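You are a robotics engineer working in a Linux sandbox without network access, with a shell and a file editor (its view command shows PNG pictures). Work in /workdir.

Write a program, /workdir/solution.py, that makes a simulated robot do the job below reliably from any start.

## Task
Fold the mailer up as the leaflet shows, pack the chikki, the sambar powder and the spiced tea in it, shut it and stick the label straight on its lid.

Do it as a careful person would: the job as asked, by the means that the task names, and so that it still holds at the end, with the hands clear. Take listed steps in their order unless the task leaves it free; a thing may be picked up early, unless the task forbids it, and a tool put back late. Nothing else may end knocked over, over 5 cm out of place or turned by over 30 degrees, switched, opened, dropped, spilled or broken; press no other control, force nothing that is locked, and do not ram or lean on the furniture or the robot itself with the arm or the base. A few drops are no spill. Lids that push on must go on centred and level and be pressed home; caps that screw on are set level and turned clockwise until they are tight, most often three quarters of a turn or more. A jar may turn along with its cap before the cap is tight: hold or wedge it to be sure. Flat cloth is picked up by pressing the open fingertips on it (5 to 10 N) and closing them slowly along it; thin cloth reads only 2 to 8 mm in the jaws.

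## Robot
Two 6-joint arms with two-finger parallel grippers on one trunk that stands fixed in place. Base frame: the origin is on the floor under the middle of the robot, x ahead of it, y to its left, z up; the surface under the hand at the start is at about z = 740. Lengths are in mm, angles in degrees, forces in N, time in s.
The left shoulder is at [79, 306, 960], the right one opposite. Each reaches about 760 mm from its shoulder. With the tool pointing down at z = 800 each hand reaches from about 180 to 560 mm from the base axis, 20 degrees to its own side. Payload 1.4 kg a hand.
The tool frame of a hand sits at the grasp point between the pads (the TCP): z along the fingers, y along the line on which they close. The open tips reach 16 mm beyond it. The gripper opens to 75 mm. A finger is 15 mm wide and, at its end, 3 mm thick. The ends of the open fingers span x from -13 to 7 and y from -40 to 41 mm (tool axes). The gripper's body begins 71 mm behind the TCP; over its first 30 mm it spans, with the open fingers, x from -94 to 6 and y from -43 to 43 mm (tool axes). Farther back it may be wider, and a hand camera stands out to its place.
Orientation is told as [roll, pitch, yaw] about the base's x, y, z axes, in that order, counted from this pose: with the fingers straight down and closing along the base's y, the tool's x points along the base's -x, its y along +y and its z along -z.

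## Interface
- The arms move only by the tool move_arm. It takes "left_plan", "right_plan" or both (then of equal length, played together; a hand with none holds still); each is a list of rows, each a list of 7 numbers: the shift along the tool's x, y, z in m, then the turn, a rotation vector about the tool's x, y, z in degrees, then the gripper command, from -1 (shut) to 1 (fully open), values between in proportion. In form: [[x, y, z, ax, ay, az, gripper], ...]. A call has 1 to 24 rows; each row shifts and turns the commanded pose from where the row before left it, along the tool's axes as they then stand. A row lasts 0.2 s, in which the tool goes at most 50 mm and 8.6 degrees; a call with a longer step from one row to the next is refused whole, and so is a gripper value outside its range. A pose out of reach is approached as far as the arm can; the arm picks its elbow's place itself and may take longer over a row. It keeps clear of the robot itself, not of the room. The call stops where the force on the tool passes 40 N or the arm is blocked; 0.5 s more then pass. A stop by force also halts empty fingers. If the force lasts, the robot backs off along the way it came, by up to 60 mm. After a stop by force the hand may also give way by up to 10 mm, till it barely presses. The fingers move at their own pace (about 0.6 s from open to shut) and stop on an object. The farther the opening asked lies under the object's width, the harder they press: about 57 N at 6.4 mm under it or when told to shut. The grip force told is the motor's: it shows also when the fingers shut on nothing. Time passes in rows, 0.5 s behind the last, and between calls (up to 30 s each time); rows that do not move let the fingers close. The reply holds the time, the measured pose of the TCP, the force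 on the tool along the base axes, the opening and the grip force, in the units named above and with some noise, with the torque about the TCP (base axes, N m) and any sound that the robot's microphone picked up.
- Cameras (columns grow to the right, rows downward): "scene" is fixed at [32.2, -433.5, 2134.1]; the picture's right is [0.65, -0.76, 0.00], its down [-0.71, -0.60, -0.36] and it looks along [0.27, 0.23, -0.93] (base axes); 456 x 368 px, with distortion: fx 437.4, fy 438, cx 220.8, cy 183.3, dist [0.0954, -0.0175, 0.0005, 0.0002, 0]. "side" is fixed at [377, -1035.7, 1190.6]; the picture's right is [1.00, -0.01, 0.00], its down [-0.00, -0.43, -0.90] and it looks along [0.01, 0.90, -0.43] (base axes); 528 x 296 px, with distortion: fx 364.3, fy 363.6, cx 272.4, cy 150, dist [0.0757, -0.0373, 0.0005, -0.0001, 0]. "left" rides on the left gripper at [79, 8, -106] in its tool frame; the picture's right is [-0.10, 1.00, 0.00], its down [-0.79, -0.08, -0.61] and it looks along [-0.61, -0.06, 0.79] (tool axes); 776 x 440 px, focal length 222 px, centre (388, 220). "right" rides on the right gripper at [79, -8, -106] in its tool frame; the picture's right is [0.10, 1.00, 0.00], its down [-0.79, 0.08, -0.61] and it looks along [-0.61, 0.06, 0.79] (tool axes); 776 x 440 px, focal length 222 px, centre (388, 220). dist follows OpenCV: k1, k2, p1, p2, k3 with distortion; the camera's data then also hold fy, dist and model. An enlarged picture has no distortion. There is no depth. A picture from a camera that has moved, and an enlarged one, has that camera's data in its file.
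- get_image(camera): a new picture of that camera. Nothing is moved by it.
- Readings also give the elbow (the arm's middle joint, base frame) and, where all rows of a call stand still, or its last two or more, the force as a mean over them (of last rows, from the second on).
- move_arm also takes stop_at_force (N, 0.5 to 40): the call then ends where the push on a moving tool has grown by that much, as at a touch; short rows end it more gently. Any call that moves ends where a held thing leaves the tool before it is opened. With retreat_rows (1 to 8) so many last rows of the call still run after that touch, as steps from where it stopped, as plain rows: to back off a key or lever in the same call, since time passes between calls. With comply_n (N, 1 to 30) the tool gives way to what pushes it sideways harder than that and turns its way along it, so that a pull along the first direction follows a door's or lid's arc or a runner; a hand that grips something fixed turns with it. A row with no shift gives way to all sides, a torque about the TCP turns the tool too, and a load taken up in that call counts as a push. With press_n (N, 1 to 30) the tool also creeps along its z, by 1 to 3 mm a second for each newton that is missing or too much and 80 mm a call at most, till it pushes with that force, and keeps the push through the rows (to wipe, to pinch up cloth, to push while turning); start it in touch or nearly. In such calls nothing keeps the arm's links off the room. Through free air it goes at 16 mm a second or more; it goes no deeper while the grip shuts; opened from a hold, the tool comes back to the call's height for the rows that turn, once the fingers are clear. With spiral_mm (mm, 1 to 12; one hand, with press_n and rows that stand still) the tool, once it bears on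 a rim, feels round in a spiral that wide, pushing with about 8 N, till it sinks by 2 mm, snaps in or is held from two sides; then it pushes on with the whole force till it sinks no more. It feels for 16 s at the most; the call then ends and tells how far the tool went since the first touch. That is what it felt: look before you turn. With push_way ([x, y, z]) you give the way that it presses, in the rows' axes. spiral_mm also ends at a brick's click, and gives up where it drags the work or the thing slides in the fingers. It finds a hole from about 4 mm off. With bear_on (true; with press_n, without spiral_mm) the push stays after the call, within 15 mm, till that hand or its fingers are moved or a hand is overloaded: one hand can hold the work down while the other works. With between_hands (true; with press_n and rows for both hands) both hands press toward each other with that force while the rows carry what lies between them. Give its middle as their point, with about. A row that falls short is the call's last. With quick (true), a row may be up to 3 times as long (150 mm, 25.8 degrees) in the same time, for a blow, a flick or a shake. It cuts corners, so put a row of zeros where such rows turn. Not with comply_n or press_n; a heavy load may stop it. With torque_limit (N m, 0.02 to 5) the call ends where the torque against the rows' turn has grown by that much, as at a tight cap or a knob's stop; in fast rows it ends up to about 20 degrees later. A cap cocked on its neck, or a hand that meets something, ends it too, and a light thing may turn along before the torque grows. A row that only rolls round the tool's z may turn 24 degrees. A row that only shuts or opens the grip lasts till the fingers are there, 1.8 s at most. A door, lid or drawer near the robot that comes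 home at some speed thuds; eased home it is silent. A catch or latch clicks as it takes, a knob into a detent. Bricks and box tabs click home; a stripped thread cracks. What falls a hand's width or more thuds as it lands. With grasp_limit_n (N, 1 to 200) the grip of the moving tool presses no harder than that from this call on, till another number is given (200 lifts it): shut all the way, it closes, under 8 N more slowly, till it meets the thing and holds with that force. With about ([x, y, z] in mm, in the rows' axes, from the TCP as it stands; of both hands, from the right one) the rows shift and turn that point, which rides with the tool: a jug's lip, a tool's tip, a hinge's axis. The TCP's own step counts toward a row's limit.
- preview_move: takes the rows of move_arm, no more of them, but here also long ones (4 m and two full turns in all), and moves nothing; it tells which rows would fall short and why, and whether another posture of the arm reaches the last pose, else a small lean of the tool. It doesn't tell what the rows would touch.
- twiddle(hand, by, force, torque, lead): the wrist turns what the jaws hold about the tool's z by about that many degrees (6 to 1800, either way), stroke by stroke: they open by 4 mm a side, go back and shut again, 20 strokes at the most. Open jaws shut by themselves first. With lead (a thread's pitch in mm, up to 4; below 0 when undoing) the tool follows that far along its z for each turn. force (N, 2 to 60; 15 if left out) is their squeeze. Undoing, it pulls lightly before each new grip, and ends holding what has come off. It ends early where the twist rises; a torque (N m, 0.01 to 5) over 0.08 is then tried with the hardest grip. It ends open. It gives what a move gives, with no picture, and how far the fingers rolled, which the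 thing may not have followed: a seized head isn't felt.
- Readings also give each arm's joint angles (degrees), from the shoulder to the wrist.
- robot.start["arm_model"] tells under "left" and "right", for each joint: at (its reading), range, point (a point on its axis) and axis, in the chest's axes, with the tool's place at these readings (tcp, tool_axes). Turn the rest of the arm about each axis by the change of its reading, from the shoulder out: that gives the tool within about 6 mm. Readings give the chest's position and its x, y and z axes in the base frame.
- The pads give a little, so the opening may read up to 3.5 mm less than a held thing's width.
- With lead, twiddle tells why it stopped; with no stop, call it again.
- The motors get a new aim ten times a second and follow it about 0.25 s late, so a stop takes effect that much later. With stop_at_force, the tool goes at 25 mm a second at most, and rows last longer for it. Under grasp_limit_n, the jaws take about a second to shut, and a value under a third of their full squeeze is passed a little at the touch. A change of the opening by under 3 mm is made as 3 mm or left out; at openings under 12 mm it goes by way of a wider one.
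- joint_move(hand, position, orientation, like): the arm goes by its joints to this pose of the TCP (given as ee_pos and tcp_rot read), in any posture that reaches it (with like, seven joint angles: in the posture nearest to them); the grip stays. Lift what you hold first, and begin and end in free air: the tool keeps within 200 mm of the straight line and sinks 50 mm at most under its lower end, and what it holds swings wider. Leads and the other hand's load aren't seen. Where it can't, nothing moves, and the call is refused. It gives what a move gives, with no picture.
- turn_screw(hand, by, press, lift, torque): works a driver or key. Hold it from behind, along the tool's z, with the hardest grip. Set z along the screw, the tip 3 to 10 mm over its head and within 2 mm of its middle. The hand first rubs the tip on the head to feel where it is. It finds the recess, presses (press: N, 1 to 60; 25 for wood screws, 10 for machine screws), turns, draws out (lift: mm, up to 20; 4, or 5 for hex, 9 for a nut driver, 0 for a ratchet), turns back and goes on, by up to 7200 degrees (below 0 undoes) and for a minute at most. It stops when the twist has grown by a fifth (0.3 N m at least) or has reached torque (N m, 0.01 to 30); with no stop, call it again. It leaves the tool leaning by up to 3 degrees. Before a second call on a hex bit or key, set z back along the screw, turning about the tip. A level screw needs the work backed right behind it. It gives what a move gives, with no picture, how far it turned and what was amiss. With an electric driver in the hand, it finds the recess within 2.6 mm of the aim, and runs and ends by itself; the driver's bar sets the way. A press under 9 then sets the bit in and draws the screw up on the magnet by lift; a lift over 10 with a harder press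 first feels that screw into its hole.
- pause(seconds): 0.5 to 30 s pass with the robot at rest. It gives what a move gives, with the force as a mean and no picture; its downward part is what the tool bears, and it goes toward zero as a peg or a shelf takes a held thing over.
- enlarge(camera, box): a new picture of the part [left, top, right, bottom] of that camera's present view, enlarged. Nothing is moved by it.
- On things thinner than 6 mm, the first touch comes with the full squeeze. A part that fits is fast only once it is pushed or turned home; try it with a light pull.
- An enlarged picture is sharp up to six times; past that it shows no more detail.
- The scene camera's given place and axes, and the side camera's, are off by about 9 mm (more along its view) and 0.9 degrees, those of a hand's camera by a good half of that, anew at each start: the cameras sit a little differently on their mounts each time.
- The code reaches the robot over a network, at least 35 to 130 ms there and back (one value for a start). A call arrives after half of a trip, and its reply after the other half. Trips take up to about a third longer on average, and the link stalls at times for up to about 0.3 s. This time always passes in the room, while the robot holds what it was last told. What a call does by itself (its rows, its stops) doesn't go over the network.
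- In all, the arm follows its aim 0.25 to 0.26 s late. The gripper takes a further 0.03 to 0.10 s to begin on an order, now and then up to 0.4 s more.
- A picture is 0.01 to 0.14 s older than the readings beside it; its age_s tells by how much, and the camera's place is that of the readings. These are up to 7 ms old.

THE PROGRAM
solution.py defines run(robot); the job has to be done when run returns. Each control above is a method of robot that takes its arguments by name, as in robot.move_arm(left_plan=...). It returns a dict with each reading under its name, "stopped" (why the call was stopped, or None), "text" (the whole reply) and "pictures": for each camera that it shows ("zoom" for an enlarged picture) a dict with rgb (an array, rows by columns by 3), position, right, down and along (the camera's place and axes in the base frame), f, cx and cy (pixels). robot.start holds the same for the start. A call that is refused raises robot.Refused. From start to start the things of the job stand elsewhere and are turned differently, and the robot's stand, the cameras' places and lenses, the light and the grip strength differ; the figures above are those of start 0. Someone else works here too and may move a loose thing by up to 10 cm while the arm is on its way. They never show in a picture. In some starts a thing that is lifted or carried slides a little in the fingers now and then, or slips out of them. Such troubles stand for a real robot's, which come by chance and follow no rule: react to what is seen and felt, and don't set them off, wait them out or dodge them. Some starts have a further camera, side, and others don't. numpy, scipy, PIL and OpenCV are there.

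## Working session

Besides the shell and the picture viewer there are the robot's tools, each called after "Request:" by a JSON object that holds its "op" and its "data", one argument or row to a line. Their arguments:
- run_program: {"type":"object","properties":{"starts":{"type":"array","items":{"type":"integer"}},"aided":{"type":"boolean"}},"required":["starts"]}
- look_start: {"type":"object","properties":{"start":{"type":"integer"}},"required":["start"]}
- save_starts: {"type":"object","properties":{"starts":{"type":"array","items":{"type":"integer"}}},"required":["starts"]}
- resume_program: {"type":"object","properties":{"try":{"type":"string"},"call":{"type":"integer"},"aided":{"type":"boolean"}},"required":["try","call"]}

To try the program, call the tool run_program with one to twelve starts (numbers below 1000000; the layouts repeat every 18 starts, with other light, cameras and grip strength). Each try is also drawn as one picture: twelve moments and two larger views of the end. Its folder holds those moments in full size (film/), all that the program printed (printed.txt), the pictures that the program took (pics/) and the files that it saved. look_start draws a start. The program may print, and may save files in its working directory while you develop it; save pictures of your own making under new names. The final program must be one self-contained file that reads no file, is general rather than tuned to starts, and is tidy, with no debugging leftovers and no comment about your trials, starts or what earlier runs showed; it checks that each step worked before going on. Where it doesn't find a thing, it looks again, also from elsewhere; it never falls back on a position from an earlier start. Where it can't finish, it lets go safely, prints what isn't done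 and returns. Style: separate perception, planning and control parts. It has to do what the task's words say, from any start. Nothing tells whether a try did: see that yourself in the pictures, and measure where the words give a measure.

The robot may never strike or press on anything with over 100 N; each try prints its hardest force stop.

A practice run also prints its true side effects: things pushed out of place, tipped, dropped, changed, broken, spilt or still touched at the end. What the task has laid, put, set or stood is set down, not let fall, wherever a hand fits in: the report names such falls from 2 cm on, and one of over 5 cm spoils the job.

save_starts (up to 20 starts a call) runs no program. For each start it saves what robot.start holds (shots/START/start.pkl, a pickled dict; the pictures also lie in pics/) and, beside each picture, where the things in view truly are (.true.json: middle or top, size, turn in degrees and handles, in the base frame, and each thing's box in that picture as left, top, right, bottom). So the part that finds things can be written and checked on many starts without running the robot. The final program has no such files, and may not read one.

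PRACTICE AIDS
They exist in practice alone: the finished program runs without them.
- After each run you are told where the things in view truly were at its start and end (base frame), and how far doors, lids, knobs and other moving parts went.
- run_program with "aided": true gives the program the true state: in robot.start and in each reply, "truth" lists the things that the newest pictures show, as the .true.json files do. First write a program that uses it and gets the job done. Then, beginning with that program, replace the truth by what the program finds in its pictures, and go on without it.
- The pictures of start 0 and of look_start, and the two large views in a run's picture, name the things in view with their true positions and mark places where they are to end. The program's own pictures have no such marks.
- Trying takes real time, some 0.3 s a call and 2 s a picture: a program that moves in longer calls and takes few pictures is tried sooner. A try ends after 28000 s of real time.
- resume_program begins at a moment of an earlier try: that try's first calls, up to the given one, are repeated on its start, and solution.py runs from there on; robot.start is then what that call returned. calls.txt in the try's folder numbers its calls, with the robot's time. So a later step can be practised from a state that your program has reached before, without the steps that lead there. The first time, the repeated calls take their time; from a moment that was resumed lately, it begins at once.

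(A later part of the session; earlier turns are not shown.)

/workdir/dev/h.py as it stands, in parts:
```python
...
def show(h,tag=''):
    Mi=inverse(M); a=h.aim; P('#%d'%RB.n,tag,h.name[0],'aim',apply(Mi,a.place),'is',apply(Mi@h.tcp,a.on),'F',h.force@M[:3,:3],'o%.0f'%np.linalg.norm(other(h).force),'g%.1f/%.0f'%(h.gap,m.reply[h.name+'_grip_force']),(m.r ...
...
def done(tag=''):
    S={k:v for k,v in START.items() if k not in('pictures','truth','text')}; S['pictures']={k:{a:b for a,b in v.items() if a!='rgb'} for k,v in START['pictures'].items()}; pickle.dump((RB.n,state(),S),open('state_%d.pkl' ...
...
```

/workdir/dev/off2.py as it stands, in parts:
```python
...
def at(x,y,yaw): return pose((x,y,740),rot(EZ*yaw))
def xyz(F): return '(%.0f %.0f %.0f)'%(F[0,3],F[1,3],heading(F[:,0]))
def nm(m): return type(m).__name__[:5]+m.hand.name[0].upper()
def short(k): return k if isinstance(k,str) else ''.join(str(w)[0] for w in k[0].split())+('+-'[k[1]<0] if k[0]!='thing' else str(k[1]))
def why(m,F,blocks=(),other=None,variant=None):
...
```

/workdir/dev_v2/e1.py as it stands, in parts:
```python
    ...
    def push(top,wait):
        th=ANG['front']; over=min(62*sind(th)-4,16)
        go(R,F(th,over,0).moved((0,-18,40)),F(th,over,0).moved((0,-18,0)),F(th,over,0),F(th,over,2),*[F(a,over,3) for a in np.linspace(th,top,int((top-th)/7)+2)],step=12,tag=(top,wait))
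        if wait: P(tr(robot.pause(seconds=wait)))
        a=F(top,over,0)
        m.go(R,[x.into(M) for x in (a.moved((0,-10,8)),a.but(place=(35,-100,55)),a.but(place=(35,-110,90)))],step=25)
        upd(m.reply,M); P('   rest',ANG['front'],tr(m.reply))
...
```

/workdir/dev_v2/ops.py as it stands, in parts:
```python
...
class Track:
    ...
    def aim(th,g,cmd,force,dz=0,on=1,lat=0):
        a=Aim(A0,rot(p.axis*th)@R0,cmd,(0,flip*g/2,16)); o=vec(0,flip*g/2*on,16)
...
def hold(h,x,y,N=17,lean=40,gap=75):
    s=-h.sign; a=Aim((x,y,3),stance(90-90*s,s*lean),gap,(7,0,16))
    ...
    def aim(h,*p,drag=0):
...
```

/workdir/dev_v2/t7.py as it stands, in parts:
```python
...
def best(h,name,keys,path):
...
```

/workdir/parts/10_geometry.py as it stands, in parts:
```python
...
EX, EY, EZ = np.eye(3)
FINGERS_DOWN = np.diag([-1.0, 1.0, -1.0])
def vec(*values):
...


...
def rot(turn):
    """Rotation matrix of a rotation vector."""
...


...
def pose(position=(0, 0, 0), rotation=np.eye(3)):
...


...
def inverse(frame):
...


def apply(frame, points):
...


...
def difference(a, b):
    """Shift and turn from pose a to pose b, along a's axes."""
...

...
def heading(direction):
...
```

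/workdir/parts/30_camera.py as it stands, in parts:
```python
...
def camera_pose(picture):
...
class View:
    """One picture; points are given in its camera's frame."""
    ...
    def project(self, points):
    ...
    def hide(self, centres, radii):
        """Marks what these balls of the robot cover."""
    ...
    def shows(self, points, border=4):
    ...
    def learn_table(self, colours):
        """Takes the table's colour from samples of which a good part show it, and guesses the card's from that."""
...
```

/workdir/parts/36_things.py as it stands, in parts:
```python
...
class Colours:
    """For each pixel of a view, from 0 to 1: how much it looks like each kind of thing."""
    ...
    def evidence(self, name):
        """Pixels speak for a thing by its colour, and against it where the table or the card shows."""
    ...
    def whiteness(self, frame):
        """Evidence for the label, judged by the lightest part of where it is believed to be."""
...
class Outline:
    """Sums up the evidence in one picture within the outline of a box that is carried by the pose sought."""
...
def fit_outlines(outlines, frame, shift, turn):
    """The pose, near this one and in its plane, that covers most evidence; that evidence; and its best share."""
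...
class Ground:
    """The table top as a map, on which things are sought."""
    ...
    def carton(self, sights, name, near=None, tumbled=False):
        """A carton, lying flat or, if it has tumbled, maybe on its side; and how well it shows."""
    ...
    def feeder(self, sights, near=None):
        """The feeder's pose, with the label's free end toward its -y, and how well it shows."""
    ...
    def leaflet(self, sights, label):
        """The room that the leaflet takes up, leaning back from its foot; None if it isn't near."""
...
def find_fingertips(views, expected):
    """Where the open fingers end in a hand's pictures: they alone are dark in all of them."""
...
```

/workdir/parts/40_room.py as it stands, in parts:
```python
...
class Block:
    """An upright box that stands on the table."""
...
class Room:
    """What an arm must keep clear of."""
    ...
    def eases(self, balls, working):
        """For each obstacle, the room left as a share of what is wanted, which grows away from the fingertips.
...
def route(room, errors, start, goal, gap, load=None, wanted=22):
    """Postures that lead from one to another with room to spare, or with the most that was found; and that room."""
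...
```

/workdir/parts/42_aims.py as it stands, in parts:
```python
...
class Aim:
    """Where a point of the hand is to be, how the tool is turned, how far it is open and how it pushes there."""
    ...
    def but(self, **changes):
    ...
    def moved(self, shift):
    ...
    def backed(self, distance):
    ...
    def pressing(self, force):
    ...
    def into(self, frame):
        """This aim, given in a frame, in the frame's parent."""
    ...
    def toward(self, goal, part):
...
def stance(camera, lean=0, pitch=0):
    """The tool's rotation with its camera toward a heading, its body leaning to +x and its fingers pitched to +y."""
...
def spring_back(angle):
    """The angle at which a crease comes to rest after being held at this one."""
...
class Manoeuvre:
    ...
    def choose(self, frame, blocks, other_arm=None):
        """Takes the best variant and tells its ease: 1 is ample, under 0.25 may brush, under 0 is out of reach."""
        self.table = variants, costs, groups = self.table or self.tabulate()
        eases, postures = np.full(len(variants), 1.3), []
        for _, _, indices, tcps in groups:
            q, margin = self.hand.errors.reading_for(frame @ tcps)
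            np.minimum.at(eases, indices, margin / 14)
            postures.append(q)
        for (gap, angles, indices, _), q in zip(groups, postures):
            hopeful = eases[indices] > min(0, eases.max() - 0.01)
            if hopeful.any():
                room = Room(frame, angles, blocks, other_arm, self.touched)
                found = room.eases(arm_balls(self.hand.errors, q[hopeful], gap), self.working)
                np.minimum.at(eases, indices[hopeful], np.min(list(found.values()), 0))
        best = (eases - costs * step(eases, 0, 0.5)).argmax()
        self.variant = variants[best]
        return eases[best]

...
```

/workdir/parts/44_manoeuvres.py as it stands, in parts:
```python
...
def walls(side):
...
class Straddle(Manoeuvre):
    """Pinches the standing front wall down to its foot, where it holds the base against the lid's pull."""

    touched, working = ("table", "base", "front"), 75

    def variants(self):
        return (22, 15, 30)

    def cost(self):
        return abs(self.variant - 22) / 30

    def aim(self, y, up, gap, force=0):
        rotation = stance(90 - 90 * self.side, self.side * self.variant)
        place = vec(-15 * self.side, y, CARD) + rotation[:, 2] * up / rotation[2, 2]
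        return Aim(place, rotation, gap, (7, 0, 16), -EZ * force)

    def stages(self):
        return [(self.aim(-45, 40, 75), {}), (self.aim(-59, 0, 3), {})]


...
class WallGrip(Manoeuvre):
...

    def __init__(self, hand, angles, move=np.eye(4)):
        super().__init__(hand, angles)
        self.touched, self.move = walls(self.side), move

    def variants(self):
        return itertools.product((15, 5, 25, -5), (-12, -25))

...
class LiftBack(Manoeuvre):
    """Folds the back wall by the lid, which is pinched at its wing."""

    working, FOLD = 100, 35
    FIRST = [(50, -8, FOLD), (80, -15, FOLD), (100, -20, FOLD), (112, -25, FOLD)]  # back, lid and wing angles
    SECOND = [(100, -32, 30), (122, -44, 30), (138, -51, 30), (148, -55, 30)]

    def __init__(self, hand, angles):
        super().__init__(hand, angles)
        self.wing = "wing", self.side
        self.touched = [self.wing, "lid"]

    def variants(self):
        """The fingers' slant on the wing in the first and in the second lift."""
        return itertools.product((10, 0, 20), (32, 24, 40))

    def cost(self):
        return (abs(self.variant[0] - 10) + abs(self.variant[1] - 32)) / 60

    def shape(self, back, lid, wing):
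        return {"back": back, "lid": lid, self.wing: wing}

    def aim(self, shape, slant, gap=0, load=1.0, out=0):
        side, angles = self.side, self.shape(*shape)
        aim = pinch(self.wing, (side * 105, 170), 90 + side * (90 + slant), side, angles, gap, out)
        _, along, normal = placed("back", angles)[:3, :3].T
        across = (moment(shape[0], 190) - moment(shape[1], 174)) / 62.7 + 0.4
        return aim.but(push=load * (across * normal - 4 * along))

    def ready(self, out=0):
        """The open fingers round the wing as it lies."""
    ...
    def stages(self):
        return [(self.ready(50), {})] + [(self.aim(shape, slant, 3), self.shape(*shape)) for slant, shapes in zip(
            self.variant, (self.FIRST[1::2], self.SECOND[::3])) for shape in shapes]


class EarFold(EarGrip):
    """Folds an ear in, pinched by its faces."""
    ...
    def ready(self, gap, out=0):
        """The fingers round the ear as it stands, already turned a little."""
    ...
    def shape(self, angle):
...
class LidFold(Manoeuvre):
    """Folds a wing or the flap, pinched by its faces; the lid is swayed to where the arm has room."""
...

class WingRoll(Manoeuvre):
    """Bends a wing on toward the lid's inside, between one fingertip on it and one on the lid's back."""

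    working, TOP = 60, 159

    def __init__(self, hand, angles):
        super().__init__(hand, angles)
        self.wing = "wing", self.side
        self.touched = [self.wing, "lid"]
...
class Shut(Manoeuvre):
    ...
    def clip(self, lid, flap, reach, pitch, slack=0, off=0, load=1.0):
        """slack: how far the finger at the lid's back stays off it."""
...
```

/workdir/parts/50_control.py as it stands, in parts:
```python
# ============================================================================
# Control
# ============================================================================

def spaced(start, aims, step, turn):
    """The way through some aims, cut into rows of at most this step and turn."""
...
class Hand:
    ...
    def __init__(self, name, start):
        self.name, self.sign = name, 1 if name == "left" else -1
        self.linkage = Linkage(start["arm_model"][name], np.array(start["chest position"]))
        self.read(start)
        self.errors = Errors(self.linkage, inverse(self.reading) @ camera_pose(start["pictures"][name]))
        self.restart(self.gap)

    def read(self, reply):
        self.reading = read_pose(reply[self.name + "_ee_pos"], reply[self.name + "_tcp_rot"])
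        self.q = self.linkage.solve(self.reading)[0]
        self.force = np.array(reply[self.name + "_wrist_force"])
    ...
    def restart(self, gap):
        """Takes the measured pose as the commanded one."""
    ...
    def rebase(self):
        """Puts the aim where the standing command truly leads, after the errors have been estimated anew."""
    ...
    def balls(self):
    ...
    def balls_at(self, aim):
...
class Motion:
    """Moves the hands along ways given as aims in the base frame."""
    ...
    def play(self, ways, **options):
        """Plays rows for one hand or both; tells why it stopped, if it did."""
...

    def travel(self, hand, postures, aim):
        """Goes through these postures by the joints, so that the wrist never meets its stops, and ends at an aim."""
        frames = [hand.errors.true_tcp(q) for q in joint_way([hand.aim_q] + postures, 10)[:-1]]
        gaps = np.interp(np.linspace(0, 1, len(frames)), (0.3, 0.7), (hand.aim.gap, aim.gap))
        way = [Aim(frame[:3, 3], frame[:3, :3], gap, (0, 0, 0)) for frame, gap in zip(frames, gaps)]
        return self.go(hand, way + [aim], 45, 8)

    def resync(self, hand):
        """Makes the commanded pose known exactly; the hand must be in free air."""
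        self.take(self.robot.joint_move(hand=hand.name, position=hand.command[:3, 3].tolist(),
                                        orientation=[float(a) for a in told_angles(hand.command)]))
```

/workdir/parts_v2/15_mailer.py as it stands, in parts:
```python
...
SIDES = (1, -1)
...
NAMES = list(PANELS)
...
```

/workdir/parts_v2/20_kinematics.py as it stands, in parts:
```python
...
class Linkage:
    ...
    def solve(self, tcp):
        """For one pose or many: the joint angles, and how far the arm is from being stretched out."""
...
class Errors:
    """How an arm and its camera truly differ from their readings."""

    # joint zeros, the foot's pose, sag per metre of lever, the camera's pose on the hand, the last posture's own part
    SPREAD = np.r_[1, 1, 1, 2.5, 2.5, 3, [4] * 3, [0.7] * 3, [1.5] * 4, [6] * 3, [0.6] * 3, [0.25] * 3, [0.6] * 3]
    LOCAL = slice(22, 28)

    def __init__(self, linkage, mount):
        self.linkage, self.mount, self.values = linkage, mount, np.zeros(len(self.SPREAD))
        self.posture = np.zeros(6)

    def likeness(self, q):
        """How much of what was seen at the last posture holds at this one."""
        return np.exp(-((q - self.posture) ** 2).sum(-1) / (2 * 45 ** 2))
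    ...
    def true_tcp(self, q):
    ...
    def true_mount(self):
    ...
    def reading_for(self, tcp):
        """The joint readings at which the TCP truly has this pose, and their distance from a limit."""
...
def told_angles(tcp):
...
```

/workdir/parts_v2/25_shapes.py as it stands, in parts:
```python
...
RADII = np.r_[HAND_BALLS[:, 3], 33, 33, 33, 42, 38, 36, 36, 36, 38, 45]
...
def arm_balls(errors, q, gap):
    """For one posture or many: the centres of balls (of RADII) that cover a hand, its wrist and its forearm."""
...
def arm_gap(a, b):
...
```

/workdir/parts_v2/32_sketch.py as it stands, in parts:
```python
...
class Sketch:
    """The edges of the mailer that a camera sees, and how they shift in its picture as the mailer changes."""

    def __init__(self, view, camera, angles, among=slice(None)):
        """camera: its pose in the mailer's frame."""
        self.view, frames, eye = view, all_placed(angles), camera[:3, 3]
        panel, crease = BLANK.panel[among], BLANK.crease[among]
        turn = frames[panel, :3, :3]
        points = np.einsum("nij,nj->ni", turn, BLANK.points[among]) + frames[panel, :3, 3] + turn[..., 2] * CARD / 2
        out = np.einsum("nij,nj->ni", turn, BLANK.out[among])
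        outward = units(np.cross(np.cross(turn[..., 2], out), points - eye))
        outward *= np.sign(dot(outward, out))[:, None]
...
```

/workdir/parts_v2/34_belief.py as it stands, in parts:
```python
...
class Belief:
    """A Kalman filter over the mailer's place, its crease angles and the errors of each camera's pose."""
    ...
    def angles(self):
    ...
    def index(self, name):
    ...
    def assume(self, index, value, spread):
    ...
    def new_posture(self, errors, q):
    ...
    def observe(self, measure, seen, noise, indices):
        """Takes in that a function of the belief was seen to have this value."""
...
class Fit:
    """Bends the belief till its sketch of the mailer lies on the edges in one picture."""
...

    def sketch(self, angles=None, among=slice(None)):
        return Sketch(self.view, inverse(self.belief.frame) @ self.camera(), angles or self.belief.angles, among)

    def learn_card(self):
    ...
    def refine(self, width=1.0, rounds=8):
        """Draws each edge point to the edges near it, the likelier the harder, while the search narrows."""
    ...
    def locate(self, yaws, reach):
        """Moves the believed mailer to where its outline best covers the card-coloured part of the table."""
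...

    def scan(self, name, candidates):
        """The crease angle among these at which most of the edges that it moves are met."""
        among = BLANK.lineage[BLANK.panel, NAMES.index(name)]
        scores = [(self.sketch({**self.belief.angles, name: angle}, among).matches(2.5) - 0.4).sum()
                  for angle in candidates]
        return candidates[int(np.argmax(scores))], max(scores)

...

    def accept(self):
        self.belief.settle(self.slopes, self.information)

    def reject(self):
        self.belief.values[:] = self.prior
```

```bash
cd /workdir && cat > dev/t15.py <<'EOF'
exec(open('/workdir/dev/off2.py').read())
m=LiftBack(L,FRONT_UP)
def e(F,shape,sl,out=0,gap=3):
    a=m.aim(shape,sl,gap,0,out); q,mar=L.errors.reading_for(a.into(F).tcp); d=Room(F,{**m.angles,**m.shape(*shape)},[],None,m.touched).eases(arm_balls(L.errors,q,a.gap),100); d['R']=mar/14; n=min(d,key=d.get); return '%5.1f%-2s'%(min(d[n],3),short(n)[:2])
for p in ((330,0,-90),(360,0,-90),(400,0,-90),(350,60,-90)):
    print(p,'slants',list(range(-30,61,10)))
    for sh,out in (((16,-16,35),42),((16,-16,35),0),((50,-8,35),0),((66,-13,35),0),((80,-15,35),0),((100,-20,35),0),((100,-32,30),0),((112,-25,35),0),((122,-44,30),0),((148,-55,30),0)):
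        print('%18s'%str(sh),*[e(at(*p),sh,sl,out) for sl in range(-30,61,10)])
EOF
python3 dev/t15.py
```

```text
(330, 0, -90) slants [-30, -20, -10, 0, 10, 20, 30, 40, 50, 60]
     (16, -16, 35)   2.5ta   2.8ta   2.5R    2.1R   -0.2R   -1.9R   -3.6R   -5.1R   -6.4R   -7.5R 
     (16, -16, 35)   1.6ta   1.7ta   1.8ta   1.8ta   0.4R   -1.4R   -3.0R   -4.3R   -5.5R   -6.4R 
      (50, -8, 35)  -1.0R    0.6R    1.6i-   2.4i-   2.2w-   2.0w-   1.7fl   0.8fl  -0.3R   -1.3R 
     (66, -13, 35)  -2.5R   -0.8R    1.2i-   2.0i-   2.2w-   2.0w-   1.7fl   0.8fl   0.1fl  -0.4fl
     (80, -15, 35)  -3.9R   -2.5R   -0.6R    1.4i-   2.2w-   2.0w-   1.7fl   0.8fl   0.1fl  -0.4fl
    (100, -20, 35)  -5.5R   -4.6R   -3.1R   -0.9R    1.1R    1.6R    1.7fl   0.8fl   0.1fl  -0.4fl
    (100, -32, 30)  -4.7R   -3.4R   -1.4R    0.9i-   1.9R    2.0w-   1.7fl   0.9fl   0.2fl  -0.3fl
    (112, -25, 35)  -6.1R   -5.5R   -4.3R   -2.4R    0.1R    0.9R    1.5R    0.8fl   0.1fl  -0.4fl
    (122, -44, 30)  -5.8R   -4.9R   -3.4R   -1.1R    0.9i-   1.5R    1.7fl   0.9fl   0.2fl  -0.3fl
    (148, -55, 30)  -6.8R   -6.4R   -5.6R   -4.3R   -2.1R    0.3R    0.7R    0.9fl   0.2fl  -0.3fl
(360, 0, -90) slants [-30, -20, -10, 0, 10, 20, 30, 40, 50, 60]
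     (16, -16, 35)   2.5ta   2.8R    2.5R    1.0R   -1.1R   -3.0R   -4.7R   -6.2R   -7.5R   -8.5R 
     (16, -16, 35)   1.6ta   1.7ta   1.8ta   1.2R   -0.7R   -2.5R   -4.0R   -5.4R   -6.5R   -7.5R 
      (50, -8, 35)  -0.6R    0.8i-   1.6i-   2.4i-   2.2w-   2.0w-   1.7fl   0.6R   -0.8R   -2.1R 
     (66, -13, 35)  -1.9R   -0.4R    1.2i-   2.0i-   2.2w-   2.0w-   1.7fl   0.8fl   0.1fl  -0.8R 
     (80, -15, 35)  -3.4R   -2.0R   -0.1R    1.4i-   2.2w-   2.0w-   1.7fl   0.8fl   0.1fl  -0.4fl
    (100, -20, 35)  -5.0R   -4.0R   -2.5R   -0.4R    1.3i-   2.0w-   1.7fl   0.8fl   0.1fl  -0.4fl
    (100, -32, 30)  -4.1R   -2.8R   -0.9R    0.9i-   2.0i-   2.0w-   1.7fl   0.9fl   0.2fl  -0.3fl
    (112, -25, 35)  -5.6R   -4.9R   -3.6R   -1.7R    0.5R    1.4R    1.7fl   0.8fl   0.1fl  -0.4fl
    (122, -44, 30)  -5.3R   -4.3R   -2.7R   -0.5R    0.9i-   2.0w-   1.7fl   0.9fl   0.2fl  -0.3fl
    (148, -55, 30)  -6.4R   -5.8R   -4.9R   -3.4R   -1.3R    0.8R    1.2R    0.9fl   0.2fl  -0.3fl
(400, 0, -90) slants [-30, -20, -10, 0, 10, 20, 30, 40, 50, 60]
     (16, -16, 35)   2.5ta   2.8R    1.8R   -0.4R   -2.5R   -4.4R   -6.1R   -7.6R   -8.9R   -9.9R 
     (16, -16, 35)   1.6ta   1.7ta   1.6R   -0.2R   -2.1R   -3.9R   -5.5R   -6.8R   -7.9R   -8.8R 
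      (50, -8, 35)   0.0R    0.8i-   1.6i-   2.4i-   2.2w-   2.0w-   0.7R   -0.8R   -2.2R   -3.5R 
     (66, -13, 35)  -1.3R    0.2R    1.2i-   2.0i-   2.2w-   2.0w-   1.7fl   0.8fl  -0.3R   -1.4R 
     (80, -15, 35)  -2.7R   -1.3R    0.4R    1.4i-   2.2w-   2.0w-   1.7fl   0.8fl   0.1fl  -0.4fl
    (100, -20, 35)  -4.3R   -3.2R   -1.7R    0.2R    1.3i-   2.0w-   1.7fl   0.8fl   0.1fl  -0.4fl
    (100, -32, 30)  -3.4R   -2.1R   -0.3R    0.9i-   2.0i-   2.0w-   1.7fl   0.9fl   0.2fl  -0.3fl
    (112, -25, 35)  -4.9R   -4.1R   -2.8R   -1.0R    0.6i-   1.8i-   1.7fl   0.8fl   0.1fl  -0.4fl
    (122, -44, 30)  -4.6R   -3.6R   -2.0R   -0.1i-   0.9i-   2.0w-   1.7fl   0.9fl   0.2fl  -0.3fl
    (148, -55, 30)  -5.7R   -5.1R   -4.1R   -2.5R   -0.5R    0.9i-   1.7fl   0.9fl   0.2fl  -0.3fl
(350, 60, -90) slants [-30, -20, -10, 0, 10, 20, 30, 40, 50, 60]
     (16, -16, 35)   2.5ta   2.5R    2.3R    0.9R   -1.1R   -2.9R   -4.4R   -5.8R   -6.9R   -7.9R 
     (16, -16, 35)   1.6ta   1.7ta   1.8ta   1.2R   -0.6R   -2.2R   -3.7R   -4.9R   -5.9R   -6.8R 
      (50, -8, 35)  -0.7R    0.8i-   1.6i-   2.3R    2.2w-   2.0w-   1.7fl   0.8R   -1.1R   -1.5R 
     (66, -13, 35)  -2.3R   -0.5R    1.2i-   2.0i-   2.2w-   2.0w-   1.7fl   0.8fl   0.1fl  -0.4fl
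     (80, -15, 35)  -3.9R   -2.4R   -0.1R    1.4i-   2.2w-   2.0w-   1.7fl   0.8fl   0.1fl  -0.4fl
    (100, -20, 35)  -5.7R   -4.7R   -2.9R   -0.3R    1.3i-   1.9R    1.7fl   0.8fl   0.1fl  -0.4fl
    (100, -32, 30)  -4.8R   -3.4R   -1.0R    0.9i-   2.0i-   2.0w-   1.7fl   0.9fl   0.2fl  -0.3fl
    (112, -25, 35)  -6.4R   -5.7R   -4.3R   -2.0R    0.6i-   1.2R    1.7fl   0.8fl   0.1fl  -0.4fl
    (122, -44, 30)  -6.1R   -5.1R   -3.2R   -0.2R    0.9i-   1.9R    1.7fl   0.9fl   0.2fl  -0.3fl
    (148, -55, 30)  -7.3R   -6.9R   -5.9R   -3.9R   -1.0R    0.5R    0.9R    0.9fl   0.2fl  -0.3fl
```

```bash
cd /workdir && python3 - <<'EOF'
s=open('parts/44_manoeuvres.py').read()
a=s.index('    working, FOLD = 100, 35'); b=s.index('    def shape(self, back, lid, wing)')
s=s[:a]+'''    working, FOLD = 100, 35
    # for each of three grips the back, lid and wing angles that it leads through
    LIFTS = [[(45, -10, 35), (76, -20, 35)], [(82, -21, 35), (108, -30, 35)],
             [(100, -32, 30), (122, -44, 30), (138, -51, 30), (148, -55, 30)]]

    def __init__(self, hand, angles):
        super().__init__(hand, angles)
        self.wing = "wing", self.side
        self.touched = [self.wing, "lid"]
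        self.lifts = [lift for lift in self.LIFTS if spring_back(lift[-1][0]) > angles["back"] + 5] or self.LIFTS[-1:]

    def variants(self):
        """The fingers' slant on the wing in each lift; the wrist needs more of it as the wall comes up."""
        return itertools.product(*[(0, -10, 10), (10, 20), (32, 24, 38)][-len(self.lifts):])

    def cost(self):
        return (abs(self.variant[0]) + abs(self.variant[-1] - 32)) / 100

'''+s[b:]
s=s.replace('''        return [(self.ready(50), {})] + [(self.aim(shape, slant, 3), self.shape(*shape)) for slant, shapes in zip(
            self.variant, (self.FIRST[1::2], self.SECOND[::3])) for shape in shapes]''','''        return [(self.ready(48), {})] + [(self.aim(shape, slant, 3), self.shape(*shape))
                                         for slant, lift in zip(self.variant, self.lifts) for shape in (lift[0], lift[-1])]''')
s=s.replace('''class WingRoll(Manoeuvre):''','''class LidRaise(LidFold):
    """Only stands the lid up, by a wing that stays as it is."""

    def __init__(self, hand, angles):
        super().__init__(hand, angles, ("wing", -hand.sign))
        self.ways = [-90 - self.side * slant for slant in range(30, 111, 10)]
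        self.top, self.lids = angles[self.name], (0,)


class WingRoll(Manoeuvre):''')
open('parts/44_manoeuvres.py','w').write(s)
EOF
cat > dev/t15.py <<'EOF'
exec(open('/workdir/dev/off2.py').read())
U={**WALLS_UP,'lid':3}
ms=[LiftBack(L,FRONT_UP),LiftBack(R,FRONT_UP),LidRaise(L,WALLS_UP),LidRaise(R,WALLS_UP),LidFold(L,U,('wing',-1)),LidFold(R,U,('wing',1))]
print(' '*14,*['%6s'%nm(m) for m in ms])
for p in [(x,0,-90) for x in (280,310,340,370,400,430)]+[(350,y,-90) for y in (45,90)]+[(350,0,w) for w in (-80,-70)]:
    e=[m.choose(at(*p),[]) for m in ms]; print('%14s'%xyz(at(*p)),*['%6.2f'%x for x in e])
for p in ((340,0,-90),(400,0,-90)):
    for m in ms[::2]: print(why(m,at(*p)))
for lid in (-29,-20,-12):
  for back in (80,86): m=EarFold(L,{**BACK_UP,'lid':lid,'back':back},('back ear',-1)); print(lid,back,why(m,at(350,0,-90)))
for w in (-10,10,-25): m=EarFold(L,{**BACK_UP,('wing',-1):w},('back ear',-1)); print(w,why(m,at(350,0,-90)))
EOF
python3 dev/t15.py
```

```text
               LiftBL LiftBR LidRaL LidRaR LidFoL LidFoR
   (280 0 -90)   0.45   0.46   1.25   1.25   0.59   0.59
   (310 0 -90)   0.86   0.86   0.96   0.96   0.78   0.78
   (340 0 -90)   1.06   1.09   0.62   0.62   1.09   1.09
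   (370 0 -90)   1.08   1.08   0.22   0.22   1.19   1.19
   (400 0 -90)   1.08   1.08  -0.28  -0.27   1.30   1.30
   (430 0 -90)   0.65   0.65  -1.04  -1.04   1.30   1.30
  (350 45 -90)   0.90   1.30  -0.23   1.09   1.09   1.30
  (350 90 -90)   1.08   1.30  -0.83   1.30   0.99   1.30
   (350 0 -80)   1.00   1.08   1.30  -1.29   0.99   1.09
   (350 0 -70)   0.57  -0.76   1.30  -2.33   0.60   0.80
LiftBL (340 0 -90) 1.06 (0, 10, 38) | 1.50table 2.50w- 1.97i- 2.23w- 1.19J3 1.04flap 1.04flap
LidRaL (340 0 -90) 0.62 ((-120, 180), -20, 1, 0, 0) | 0.62J4 1.32J5 1.29J5 1.29J5 1.29J5 1.35J5
LidFoL (340 0 -90) 1.09 ((-122, 197), -40, -1, 5, 5) | 2.66J6 2.00flap 1.87flap 1.48robot 1.10flap 1.61robot
LiftBL (400 0 -90) 1.08 (-10, 10, 32) | 1.49table 1.93i- 1.08i- 2.23w- 1.35i- 1.56flap 1.56flap
LidRaL (400 0 -90) -0.28 ((-120, 180), -20, 1, 0, 0) | -0.28J4 0.88J4 1.29J5 1.29J5 1.29J5 1.33J5
LidFoL (400 0 -90) 1.30 ((-122, 197), -30, -1, 5, 5) | 2.00J5 2.06J5 2.29J3 1.88J3 1.68front 1.54J3
-29 80 EarFoL (350 0 -90) -0.03 (50, -1) | 1.59w- -0.03w- 1.68w- 2.28J3 1.74fe- 1.25front 0.74front 0.16front
-29 86 EarFoL (350 0 -90) -0.03 (50, -1) | 1.59w- -0.03w- 1.68w- 1.98J3 1.83front 1.35front 0.77front -0.14front
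-20 80 EarFoL (350 0 -90) -0.07 (55, -1) | 1.59w- -0.07w- 1.47i- 1.92J3 1.84fe- 1.35front 0.65front -0.08front
-20 86 EarFoL (350 0 -90) -0.13 (60, -1) | 1.29table 0.35w- 0.77i- 1.16table 1.18front 1.25front 0.94front -0.37front
-12 80 EarFoL (350 0 -90) -0.08 (55, -1) | 1.39w- -0.08w- 1.09w- 1.92J3 1.84fe- 1.35front 0.65front -0.08front
-12 86 EarFoL (350 0 -90) -0.10 (45, -1) | 0.32w- -0.10w- 0.28w- 1.11w- 1.70fe- 1.25front 0.86front 0.07lid
-10 EarFoL (350 0 -90) 0.23 (45, -1) | 1.73w- 0.29w- 1.77w- 2.31fe- 1.70fe- 1.25front 0.86front 0.23front
10 EarFoL (350 0 -90) -0.13 (60, -1) | 1.35table 0.37w- 0.77i- 1.16table 1.18front 1.25front 0.94front -0.37front
-25 EarFoL (350 0 -90) 0.76 (40, -1) | 2.18w- 0.83w- 1.94w- 2.24fe- 1.57fe- 1.33front 1.12front 0.76front
```

```bash
cd /workdir && python3 - <<'EOF'
s=open('parts/42_aims.py').read()
s=s.replace("np.minimum.at(eases, indices, margin / 14)","np.minimum.at(eases, indices, (margin - 3) / 11)")
open('parts/42_aims.py','w').write(s)
s=open('parts/44_manoeuvres.py').read()
s=s.replace('''             [(100, -32, 30), (122, -44, 30), (138, -51, 30), (148, -55, 30)]]
''','''             [(100, -32, 30), (122, -44, 30), (138, -51, 30), (148, -55, 30)]]
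    END = (88, -29, 0)
''')
s=s.replace('''        return [(self.ready(48), {})] + [(self.aim(shape, slant, 3), self.shape(*shape))
                                         for slant, lift in zip(self.variant, self.lifts) for shape in (lift[0], lift[-1])]''','''        moments = [(lift[end], slant) for slant, lift in zip(self.variant, self.lifts) for end in (0, -1)]
        return [(self.ready(48), {})] + [(self.aim(shape, slant, 3), self.shape(*shape))
                                         for shape, slant in moments + [(self.END, self.variant[-1])]]''')
s=s.replace('''    touched, working = ("table", "base", "front"), 75

    def variants(self):
        return (22, 15, 30)
''','''    touched, working = ("table", "base", "front"), 75

    def __init__(self, hand, angles, move=np.eye(4)):
        """move: through which the mailer is to be dragged."""
        super().__init__(hand, angles)
        self.move = move

    def variants(self):
        return (22, 15, 30)
''')
s=s.replace('''    def __init__(self, hand, angles, move=np.eye(4)):
        super().__init__(hand, angles)
        self.touched, self.move = walls(self.side), move
''','''    def __init__(self, hand, angles):
        super().__init__(hand, angles)
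        self.touched = walls(self.side)
''')
s=s.replace('''    def __init__(self, hand, angles, move=np.eye(4)):
        """move: through which the mailer is to be dragged."""
        super().__init__(hand, angles)
        self.move = move

''','')
open('parts/44_manoeuvres.py','w').write(s)

c=open('parts/50_control.py').read()
c=c.replace('''# Control
''','''# Control: the arms
''')
c=c.replace('''        self.restart(self.gap)

    def read''','''        self.restart(self.gap)
        self.trim = np.zeros(3)  # added to its aims, against what it was found to miss them by
        self.hold = self.load = None  # how it holds the mailer; points of what it carries, in the tool's frame

    def read''')
c=c.replace("def travel(self, hand, postures, aim):","def travel(self, hand, postures, aim, **options):").replace("return self.go(hand, way + [aim], 45, 8)","return self.go(hand, way + [aim], 45, 8, **options)")
c=c[:c.index("    def resync")]+'''    def resync(self, hand):
        """Where the robot has led a hand off its way, takes it to the commanded pose; it must be in free air."""
        off = difference(hand.reading, hand.command)
        if np.linalg.norm(off[:3]) > 9 or np.linalg.norm(off[3:]) > 4:
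            try:
                self.take(self.robot.joint_move(hand=hand.name, position=hand.command[:3, 3].tolist(),
                                                orientation=[float(a) for a in told_angles(hand.command)]))
            except self.robot.Refused:
                hand.restart(hand.aim.gap)
                return "the arm doesn't get to its aim"
        return self.reply["stopped"]
'''
open('parts/50_control.py','w').write(c)
EOF
cat > parts/38_scene.py <<'EOF'


# ============================================================================
# Perception: the whole scene, kept up to date by looks
# ============================================================================

class Shot:
    """A picture of a hand's camera, with the arm's posture at the time."""

    def __init__(self, picture, hand):
        self.view, self.hand = View(picture), hand
        self.q = hand.linkage.solve(camera_pose(picture) @ inverse(hand.errors.mount))[0]

    def camera(self):
        return self.hand.errors.true_tcp(self.q) @ self.hand.errors.true_mount()

    def colours(self):
        return Colours(self.view, self.camera())


class Scene:
    """The mailer's pose and crease angles, the other things, and the arms' own errors."""

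    def __init__(self, robot, hands):
        self.robot, self.hands = robot, hands
        self.belief = Belief([hand.errors for hand in hands])
        self.frame, self.angles, self.palettes = np.eye(4), {}, {}
        self.ground = self.feeder = self.leaflet = None
        self.cartons = {}  # those that lie on the table
        self.place_mailer(pose((400, 40, 740), rot(EZ * -90)), 300, 90)

    def fixed(self):
        """The blocks that stay where they are: the feeder with its label's free end, then the leaflet."""
        if self.feeder is None:
            return []
        return [Block(self.feeder @ pose((0, -15, 0)), FEEDER + (4, 34, 4))] + [self.leaflet] * bool(self.leaflet)

    def blocks(self):
        return self.fixed() + list(self.cartons.values())

    def publish(self):
        self.frame[:] = self.belief.frame
        self.angles.update(self.belief.angles)
        for hand in self.hands:
            hand.rebase()

    def place_mailer(self, frame, shift, turn):
        self.belief.assume([0, 1, 3], [*frame[:2, 3], heading(frame[:, 0])], [shift, shift, turn])
        self.publish()

    def expect(self, angles, spread, shift=2.0):
        """Takes in what a manoeuvre should have done, and that it may have shifted the mailer."""
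        for name, angle in angles.items():
            self.belief.expect(name, angle, spread)
        self.belief.loosen(shift, shift / 2.5)
        self.publish()

    def snap(self, hand):
        shot = Shot(self.robot.get_image(camera=hand.name)["pictures"][hand.name], hand)
        view, hand.q = shot.view, shot.q
        self.belief.new_posture(hand.errors, shot.q)
        into_view = inverse(shot.camera())
        for each in self.hands:
            view.hide(apply(into_view, each.balls()), RADII)
        if hand in self.palettes:
            view.table, view.card = self.palettes[hand]
        else:
            seen = apply(into_view, np.mgrid[300:600:8, -450:450:8, 740:741].reshape(3, -1).T)
            view.learn_table(view.at(view.project(seen[view.shows(seen)])))
        return shot

    # ---- the mailer

    def trial(self, shot, start, prepare, rounds=8, scatter=None):
        """A fit from a changed belief: its evidence, its quality, its number of edge points, and its state."""
        belief = self.belief
        belief.values[:], belief.covariance = start[0], start[1].copy()
        prepare()
        fit = Fit(belief, shot.view, shot.hand.errors, shot.camera)
        fit.learn_card()
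        if scatter is not None:
            fit.scatter(scatter)
        fit.refine(1 if scatter is None else 0.6, rounds)
        matches = fit.sketch().matches()
        fit.accept()
        return ((matches - 0.4).sum(), matches.sum() / (len(matches) + 5), len(matches),
                (belief.values.copy(), belief.covariance))

    def fit(self, shot, before=None):
        """Fits the mailer to a shot; tells whether it was found, or None if too little of it should show.

        before: the angles of creases before a manoeuvre that may have failed to bend them.
        """
        belief, chance = self.belief, np.random.default_rng(0)
        start, expected = (belief.values.copy(), belief.covariance.copy()), belief.angles

        def doubt(part):
            for name, angle in before.items():
                belief.expect(name, angle + (expected[name] - angle) * part, 8)

        def loosen():
            local = belief.part[shot.hand.errors][Errors.LOCAL]
            belief.loosen(5, 1.5, [1] + [6] * (len(NAMES) - 1))
            belief.covariance[local, local] += vec(0.5, 0.5, 0.5, 2, 2, 2) ** 2

        def seek():
            place = Fit(belief, shot.view, shot.hand.errors, shot.camera).locate(belief.values[3] + np.r_[-36:37:4], 130)
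            belief.assume([0, 1, 3], place, [12, 12, 4])

        _, quality, count, state = best = self.trial(shot, start, lambda: None)
        if before:
            others = [self.trial(shot, start, lambda: doubt(part)) for part in (0, 0.35, 0.7, 1.3)]
            other = max(others, key=lambda each: each[0])
            _, quality, count, state = other if other[0] > best[0] + 4 else best
        for index, prepare in enumerate([loosen, seek] + [loosen] * 6):
            if quality > (0.55 if index else 0.68) or count < 30:
                break
            _, better, points, found = self.trial(shot, start, prepare, 14, chance if index > 1 else None)
            if better - 0.12 > quality and points > count / 2:
                quality, state = better - 0.12, found
        belief.values[:], belief.covariance = state if quality > 0.38 else start
        self.publish()
        self.quality, self.points = quality, count
        return None if count < 60 and quality <= 0.38 else quality > 0.38

    def seek_mailer(self, shots, yaws, reach):
        """Finds the mailer anew in shots from above; tells whether it did."""
        belief = self.belief
        start = belief.values.copy(), belief.covariance.copy()
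        for first in shots:
            belief.values[:], belief.covariance = start[0], start[1].copy()
            place = Fit(belief, first.view, first.hand.errors, first.camera).locate(yaws, reach)
            belief.assume([0, 1, 3], place, [25, 25, 5])
            if all(self.fit(shot) for shot in sorted(shots, key=lambda shot: shot is not first)):
                for shot in shots:
                    self.palettes.setdefault(shot.hand, (shot.view.table, shot.view.card))
                return True
        belief.values[:], belief.covariance = start
        self.publish()
        return False

    def look(self, hand, before=None):
        """Brings all up to date from a hand's camera; tells as fit does."""
        self.shot = shot = self.snap(hand)
        self.belief.loosen(0.3, 0.1, [0.2] + [1.2] * (len(NAMES) - 1))
        found = self.fit(shot, before)
        if self.ground is not None:
            self.watch_things(shot.colours())
        return found

    def learn_fingertips(self, hand, shots):
        """Sets a camera's place on its hand right by where the open fingertips show."""
        view, tips = shots[0].view, [(5.7, side * 39.5, 16) for side in SIDES]

        def pixels():
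            return view.project(apply(inverse(hand.errors.true_mount()), tips)).ravel()

        seen = find_fingertips([shot.view for shot in shots], pixels().reshape(2, 2)).ravel()
        off = (seen - pixels()).reshape(2, 2)
        if np.abs(off[0] - off[1]).max() < 9:
            self.belief.observe(pixels, seen, 0.7, self.belief.part[hand.errors][Errors.MOUNT])
            self.publish()

    # ---- the other things

    def find_things(self, shots, names):
        """Maps the table, and finds the feeder, the leaflet and these cartons; tells what it didn't find."""
        sights, missing = [shot.colours() for shot in shots], []
        self.ground = Ground(sights, self.frame[2, 3])
        self.feeder, share = self.ground.feeder(sights)
        self.leaflet = self.ground.leaflet(sights, (self.feeder @ LABEL_ON_FEEDER)[:3, 3])
        for name in names:
            if not self.find_carton(sights, name):
                missing.append(name)
        return missing + ["label"] * (share < 0.2)

    def find_carton(self, sights, name, near=None, tumbled=False):
        block, share = self.ground.carton(sights, name, near, tumbled)
        if share > 0.22:
            self.cartons[name] = block
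        return share > 0.22

    def watch_things(self, sight):
        """Seeks each thing anew where bare table shows in its place."""
        def gone(block):
            spots = apply(block.frame, (CORNERS * (0.5, 0.5, 0) + EZ * 0.7) * block.size)
            return sight.at(spots, sight.like["table"]).mean() > 0.4

        for name, block in list(self.cartons.items()):
            if gone(block):
                self.find_carton([sight], name, block.frame[:3, 3])
        if gone(Block(self.feeder, FEEDER)):
            frame, share = self.ground.feeder([sight], self.feeder[:3, 3])
            self.feeder = frame if share > 0.35 else self.feeder

    def sharpen_carton(self, name):
        """Fits a carton to the last shot, which is from near by; tells whether it shows there."""
        sight, block = self.shot.colours(), self.cartons[name]
        frame, _, share = fit_outlines([Outline(sight, sight.evidence(name), block.size)], block.frame, 8, 12)
        if share > 0.3:
            self.cartons[name] = Block(frame, block.size)
        return share > 0.3

    def find_label(self, frame, shift=6, turn=5):
        """The pose of the label, lying flat near this one, in the last shot; and how well it shows."""
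        sight = self.shot.colours()
        found, _, share = fit_outlines([Outline(sight, sight.whiteness(frame), LABEL)], frame, shift, turn)
        return found, share
EOF
python3 - <<'EOF'
s=open('/workdir/parts/34_belief.py').read()
a=s.index('    def scan(self'); b=s.index('    def accept(self)')
s=s[:a]+'''    def scatter(self, chance):
        """Starts from a belief drawn at random, to get out of a wrong fit."""
        root = np.linalg.cholesky(self.slopes @ self.across + 1e-6 * np.eye(len(self.slopes)))
        self.belief.values[:] += 0.6 * self.across @ np.linalg.solve(root.T, chance.normal(size=len(root)))

'''+s[b:s.index('    def reject')].rstrip()+'\n'
s=s.replace('''    def sketch(self, angles=None, among=slice(None)):
        return Sketch(self.view, inverse(self.belief.frame) @ self.camera(), angles or self.belief.angles, among)''','''    def sketch(self):
        return Sketch(self.view, inverse(self.belief.frame) @ self.camera(), self.belief.angles)''')
open('/workdir/parts/34_belief.py','w').write(s)
s=open('/workdir/parts/32_sketch.py').read()
s=s.replace("def __init__(self, view, camera, angles, among=slice(None)):","def __init__(self, view, camera, angles):").replace("[among]","")
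open('/workdir/parts/32_sketch.py','w').write(s)
s=open('/workdir/parts/20_kinematics.py').read()
s=s.replace("    LOCAL = slice(22, 28)","    MOUNT, LOCAL = slice(16, 22), slice(22, 28)")
open('/workdir/parts/20_kinematics.py','w').write(s)
EOF
cat > parts/55_crew.py <<'EOF'


# ============================================================================
# Control: what the two hands do in any step
# ============================================================================

class Trouble(Exception):
    """Something in a step didn't go as planned."""


class Unfinished(Exception):
    """A step couldn't be done."""


def require(condition, trouble):
    if not condition:
        raise Trouble(trouble)


class Crew:
    """The two hands at the mailer. Their aims are given in its frame."""

    def __init__(self, robot):
        self.robot, self.motion = robot, Motion(robot)
        self.left, self.right = self.hands = self.motion.hands
        self.scene = Scene(robot, self.hands)
        self.frame, self.angles = self.scene.frame, self.scene.angles

    def other(self, hand):
        return self.right if hand is self.left else self.left

    def local(self, thing):
        """A pose or an aim of the base frame in the mailer's."""
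        return thing.into(inverse(self.frame)) if isinstance(thing, Aim) else inverse(self.frame) @ thing

    def here(self, hand):
        """The aim that a hand stands at, without its push."""
        return self.local(hand.aim).moved(-hand.trim).pressing(0)

    def miss(self, hand, aim):
        return apply(self.local(hand.tcp), aim.on) - aim.place

    def wait(self, seconds):
        self.motion.take(self.robot.pause(seconds=seconds))

    # ---- moving

    def go(self, hand, *aims, gain=0.0, may_stop=False, **options):
        """Goes through some aims; a share of what the last is missed by is made up for from then on."""
        way = [aim.moved(hand.trim).into(self.frame) for aim in aims]
        gap = arm_gap(self.other(hand).balls(), np.array([hand.balls_at(aim) for aim in way[::-3]]))
        require(may_stop or gap > -5, "the arms would meet")
        stop = self.motion.go(hand, way, **options)
        require(may_stop or not stop, stop)
        hand.trim = (hand.trim - gain * self.miss(hand, aims[-1])).clip(-30, 30) * (not stop)
        return stop

    def together(self, ways, step=20, turn=5):
        """Both hands go through as many aims each, in step."""
        rows, last = {hand: [] for hand in ways}, {hand: hand.aim for hand in ways}
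        for goals in zip(*ways.values()):
            goals = {hand: goal.moved(hand.trim).into(self.frame) for hand, goal in zip(ways, goals)}
            count = max(len(spaced(last[hand], [goal], step, turn)) for hand, goal in goals.items())
            for hand, goal in goals.items():
                rows[hand] += [last[hand].toward(goal, (i + 1) / count) for i in range(count)]
            last = goals
        stop = self.motion.play(rows)
        require(not stop, stop)

    def grip(self, hand, aim, least=1.0, rows=4, **options):
        """Shuts the fingers, which must stop on something."""
        self.go(hand, *[aim] * rows, **options)
        require(hand.gap > least, "the fingers shut on nothing")

    def swing(self, hand, aim, make_way=True):
        """Goes to an aim through free air, round whatever is in the way."""
        self.release(hand)
        goal, other = aim.into(self.frame), self.other(hand)
        if make_way:
            self.make_way(other, hand.balls_at(goal))
        room = Room(self.frame, self.angles, self.scene.blocks(), other.balls())
        way, _ = route(room, hand.errors, hand.aim_q, hand.errors.reading_for(goal.tcp)[0],
                       max(goal.gap, hand.gap), hand.load)
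        hand.trim = np.zeros(3)
        options = {"grasp_limit_n": 200} if hand.load is None else {}
        stop = self.motion.travel(hand, way, goal, **options) or self.motion.resync(hand)
        require(not stop, stop)

    def make_way(self, hand, balls):
        if hand.hold is None and arm_gap(hand.balls(), balls) < 40:
            self.park(hand)

    def park(self, hand, out=0):
        """Takes a hand to its own side of the mailer, from where its camera sees it."""
        x, y = self.frame[:2, 3]
        place = (np.clip(x - 10, 300, 400), hand.sign * np.clip(hand.sign * y + 230 + out, 200, 480), 870 + out)
        rotation = rot(EX * hand.sign * -15) @ stance(90 * hand.sign)
        self.swing(hand, self.local(Aim(place, rotation, hand.aim.gap)), make_way=False)

    # ---- looking

    def look(self, hand, before=None):
        require(self.scene.look(hand, before) is not False, "the mailer isn't where it was")

    def approach(self, hand, aim):
        """Swings to an aim, given as a function, and looks; again if what it depends on has moved."""
        for _ in range(3):
            goal = aim().into(self.frame)
            self.swing(hand, aim())
            self.look(hand)
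            if np.linalg.norm(aim().into(self.frame).place - goal.place) < 15:
                return
        raise Trouble("the mailer keeps moving")

    def inspect(self, hand, expected, before, spread=8):
        """Looks at what a manoeuvre has done to some creases; from farther off too if they don't show."""
        self.scene.expect(expected, spread)
        self.motion.resync(hand)
        before = {name: before[name] for name in expected}
        if not self.scene.look(hand, before) or min(map(self.scene.belief.spread, expected)) > 0.6 * spread:
            self.park(hand)
            self.look(hand, before)

    def overview(self, places, pitch=0):
        """Shots of both cameras from high above the table."""
        for hand in self.hands:
            goal = Aim((places[0], hand.sign * places[1], 985), rot(EY * -pitch) @ FINGERS_DOWN, 75)
            self.swing(hand, self.local(goal.but(gap=75 if hand.load is None else 0)), make_way=False)
        return [self.scene.snap(hand) for hand in self.hands]

    # ---- holding the mailer

    def choose(self, manoeuvre, other_arm=None):
        ease = manoeuvre.choose(self.frame, self.scene.blocks(), other_arm)
        require(ease > -0.7, "there is no room for the hand")
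        return ease

    def engage(self, manoeuvre, holder=None, force=17):
        """Readies a manoeuvre: its hand is freed, and the other one holds the mailer or keeps out of the way."""
        self.choose(manoeuvre)
        self.release(manoeuvre.hand)
        other, sweep = self.other(manoeuvre.hand), manoeuvre.sweep(self.frame)
        if holder is None:
            self.release(other)
            self.make_way(other, sweep)
        elif not (other.hold and other.hold.serves_for(holder) and arm_gap(other.balls(), sweep) > 15):
            self.release(other)
            self.choose(holder, sweep)
            self.take_hold(holder, force)
        return manoeuvre

    def take_hold(self, holder, force):
        take = {Press: self.press, Straddle: self.straddle, EarGrip: self.hold_ear, WallGrip: self.hold_wall}
        take[type(holder)](holder.hand, holder, force)
        holder.hand.hold = holder

    def press(self, hand, press, force):
        aim = press.aim()
        if aim.place[2] > 10:
            self.approach(hand, lambda: aim.backed(35))
        else:
            self.swing(hand, aim.backed(35))
        self.go(hand, aim.moved(EZ * 8), gain=0.8)
        self.go(hand, aim, aim.pressing(force), step=4)

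    def straddle(self, hand, straddle, force):
        self.approach(hand, lambda: straddle.aim(-45, 115, 75))
        self.go(hand, straddle.aim(-45, 40, 75), step=30)
        self.go(hand, straddle.aim(-50, 8, 75), straddle.aim(-52, 0, 75, 3), step=8)
        self.go(hand, straddle.aim(-57, 0, 30, 3), *[straddle.aim(-59, 0, 0, 3)] * 3, straddle.aim(-59, 0, 0, force),
                step=15)
        require(hand.gap > 1, "the fingers shut on nothing")
        self.scene.expect({"base": 0}, 1, 6)

    def hold_ear(self, hand, grip, force):
        self.approach(hand, lambda: grip.aim(22, 50))
        self.go(hand, grip.aim(22, 30), gain=0.8)
        self.go(hand, grip.aim(22), gain=0.5)
        self.grip(hand, grip.aim(0))
        way = zip(np.linspace(self.angles[grip.wall], 91, 6), np.linspace(3, force, 6))
        self.go(hand, *[grip.aim(0, 0, {grip.wall: angle}).pressing(share) for angle, share in way])
        self.scene.expect({grip.wall: 90}, 2)

    def hold_wall(self, hand, grip, force):
        self.approach(hand, lambda: grip.aim(32, 50))
        self.go(hand, grip.aim(32, 32), gain=0.8)
        self.go(hand, grip.aim(32), gain=0.5)
        self.grip(hand, grip.aim(0), 5)
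        self.go(hand, grip.aim(0).pressing(force))

    def release(self, hand):
        if hand.hold is not None:
            self.withdraw(hand, hand.hold.leeway)

    def withdraw(self, hand, distance):
        """Ends a hand's push, lets go of the mailer if it grips it, and draws back along its fingers."""
        aim, hand.hold = self.here(hand), None
        way = [aim]
        if hand.load is None and hand.gap > aim.gap + 0.8:
            aim = aim.but(gap=min(hand.gap + 22, 75))
            way += [aim] * 3
        self.go(hand, *way, aim.moved(EZ * 2), aim.moved(EZ * 5), aim.moved(EZ * 5).backed(distance), may_stop=True)

    # ---- checking

    def ensure(self, what, done, action, tries=3, enough=None):
        """Acts till a step is seen to be done. If it never is, goes on only if what was reached is enough."""
        for _ in range(tries):
            if done():
                return
            try:
                action()
            except Trouble as trouble:
                print(f"{what}: {trouble}")
                self.recover()
        if not (enough or done)():
            raise Unfinished(what)

    def stand_clear(self):
        """Takes both hands off whatever they touch, and to the sides."""
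        for hand in sorted(self.hands, key=lambda each: each.hold is not None):
            room = Room(self.frame, self.angles, self.scene.blocks())
            if hand.hold is not None or room.gap(hand.balls()) < 12:
                self.withdraw(hand, 70)
        for hand in self.hands:
            try:
                self.park(hand)
            except Trouble:
                self.withdraw(hand, 50)

    def recover(self):
        """Stands clear, and looks at the mailer afresh."""
        self.stand_clear()
        self.scene.belief.loosen(10, 4, [2] + [8] * (len(NAMES) - 1))
        if not all([self.scene.look(hand, self.doubts) for hand in self.hands]):
            try:
                self.scene.seek_mailer(self.overview((310, 150)), self.scene.belief.values[3] + np.r_[-60:61:4], 200)
            except Trouble:
                self.stand_clear()
EOF
```

```text
(no output)
```

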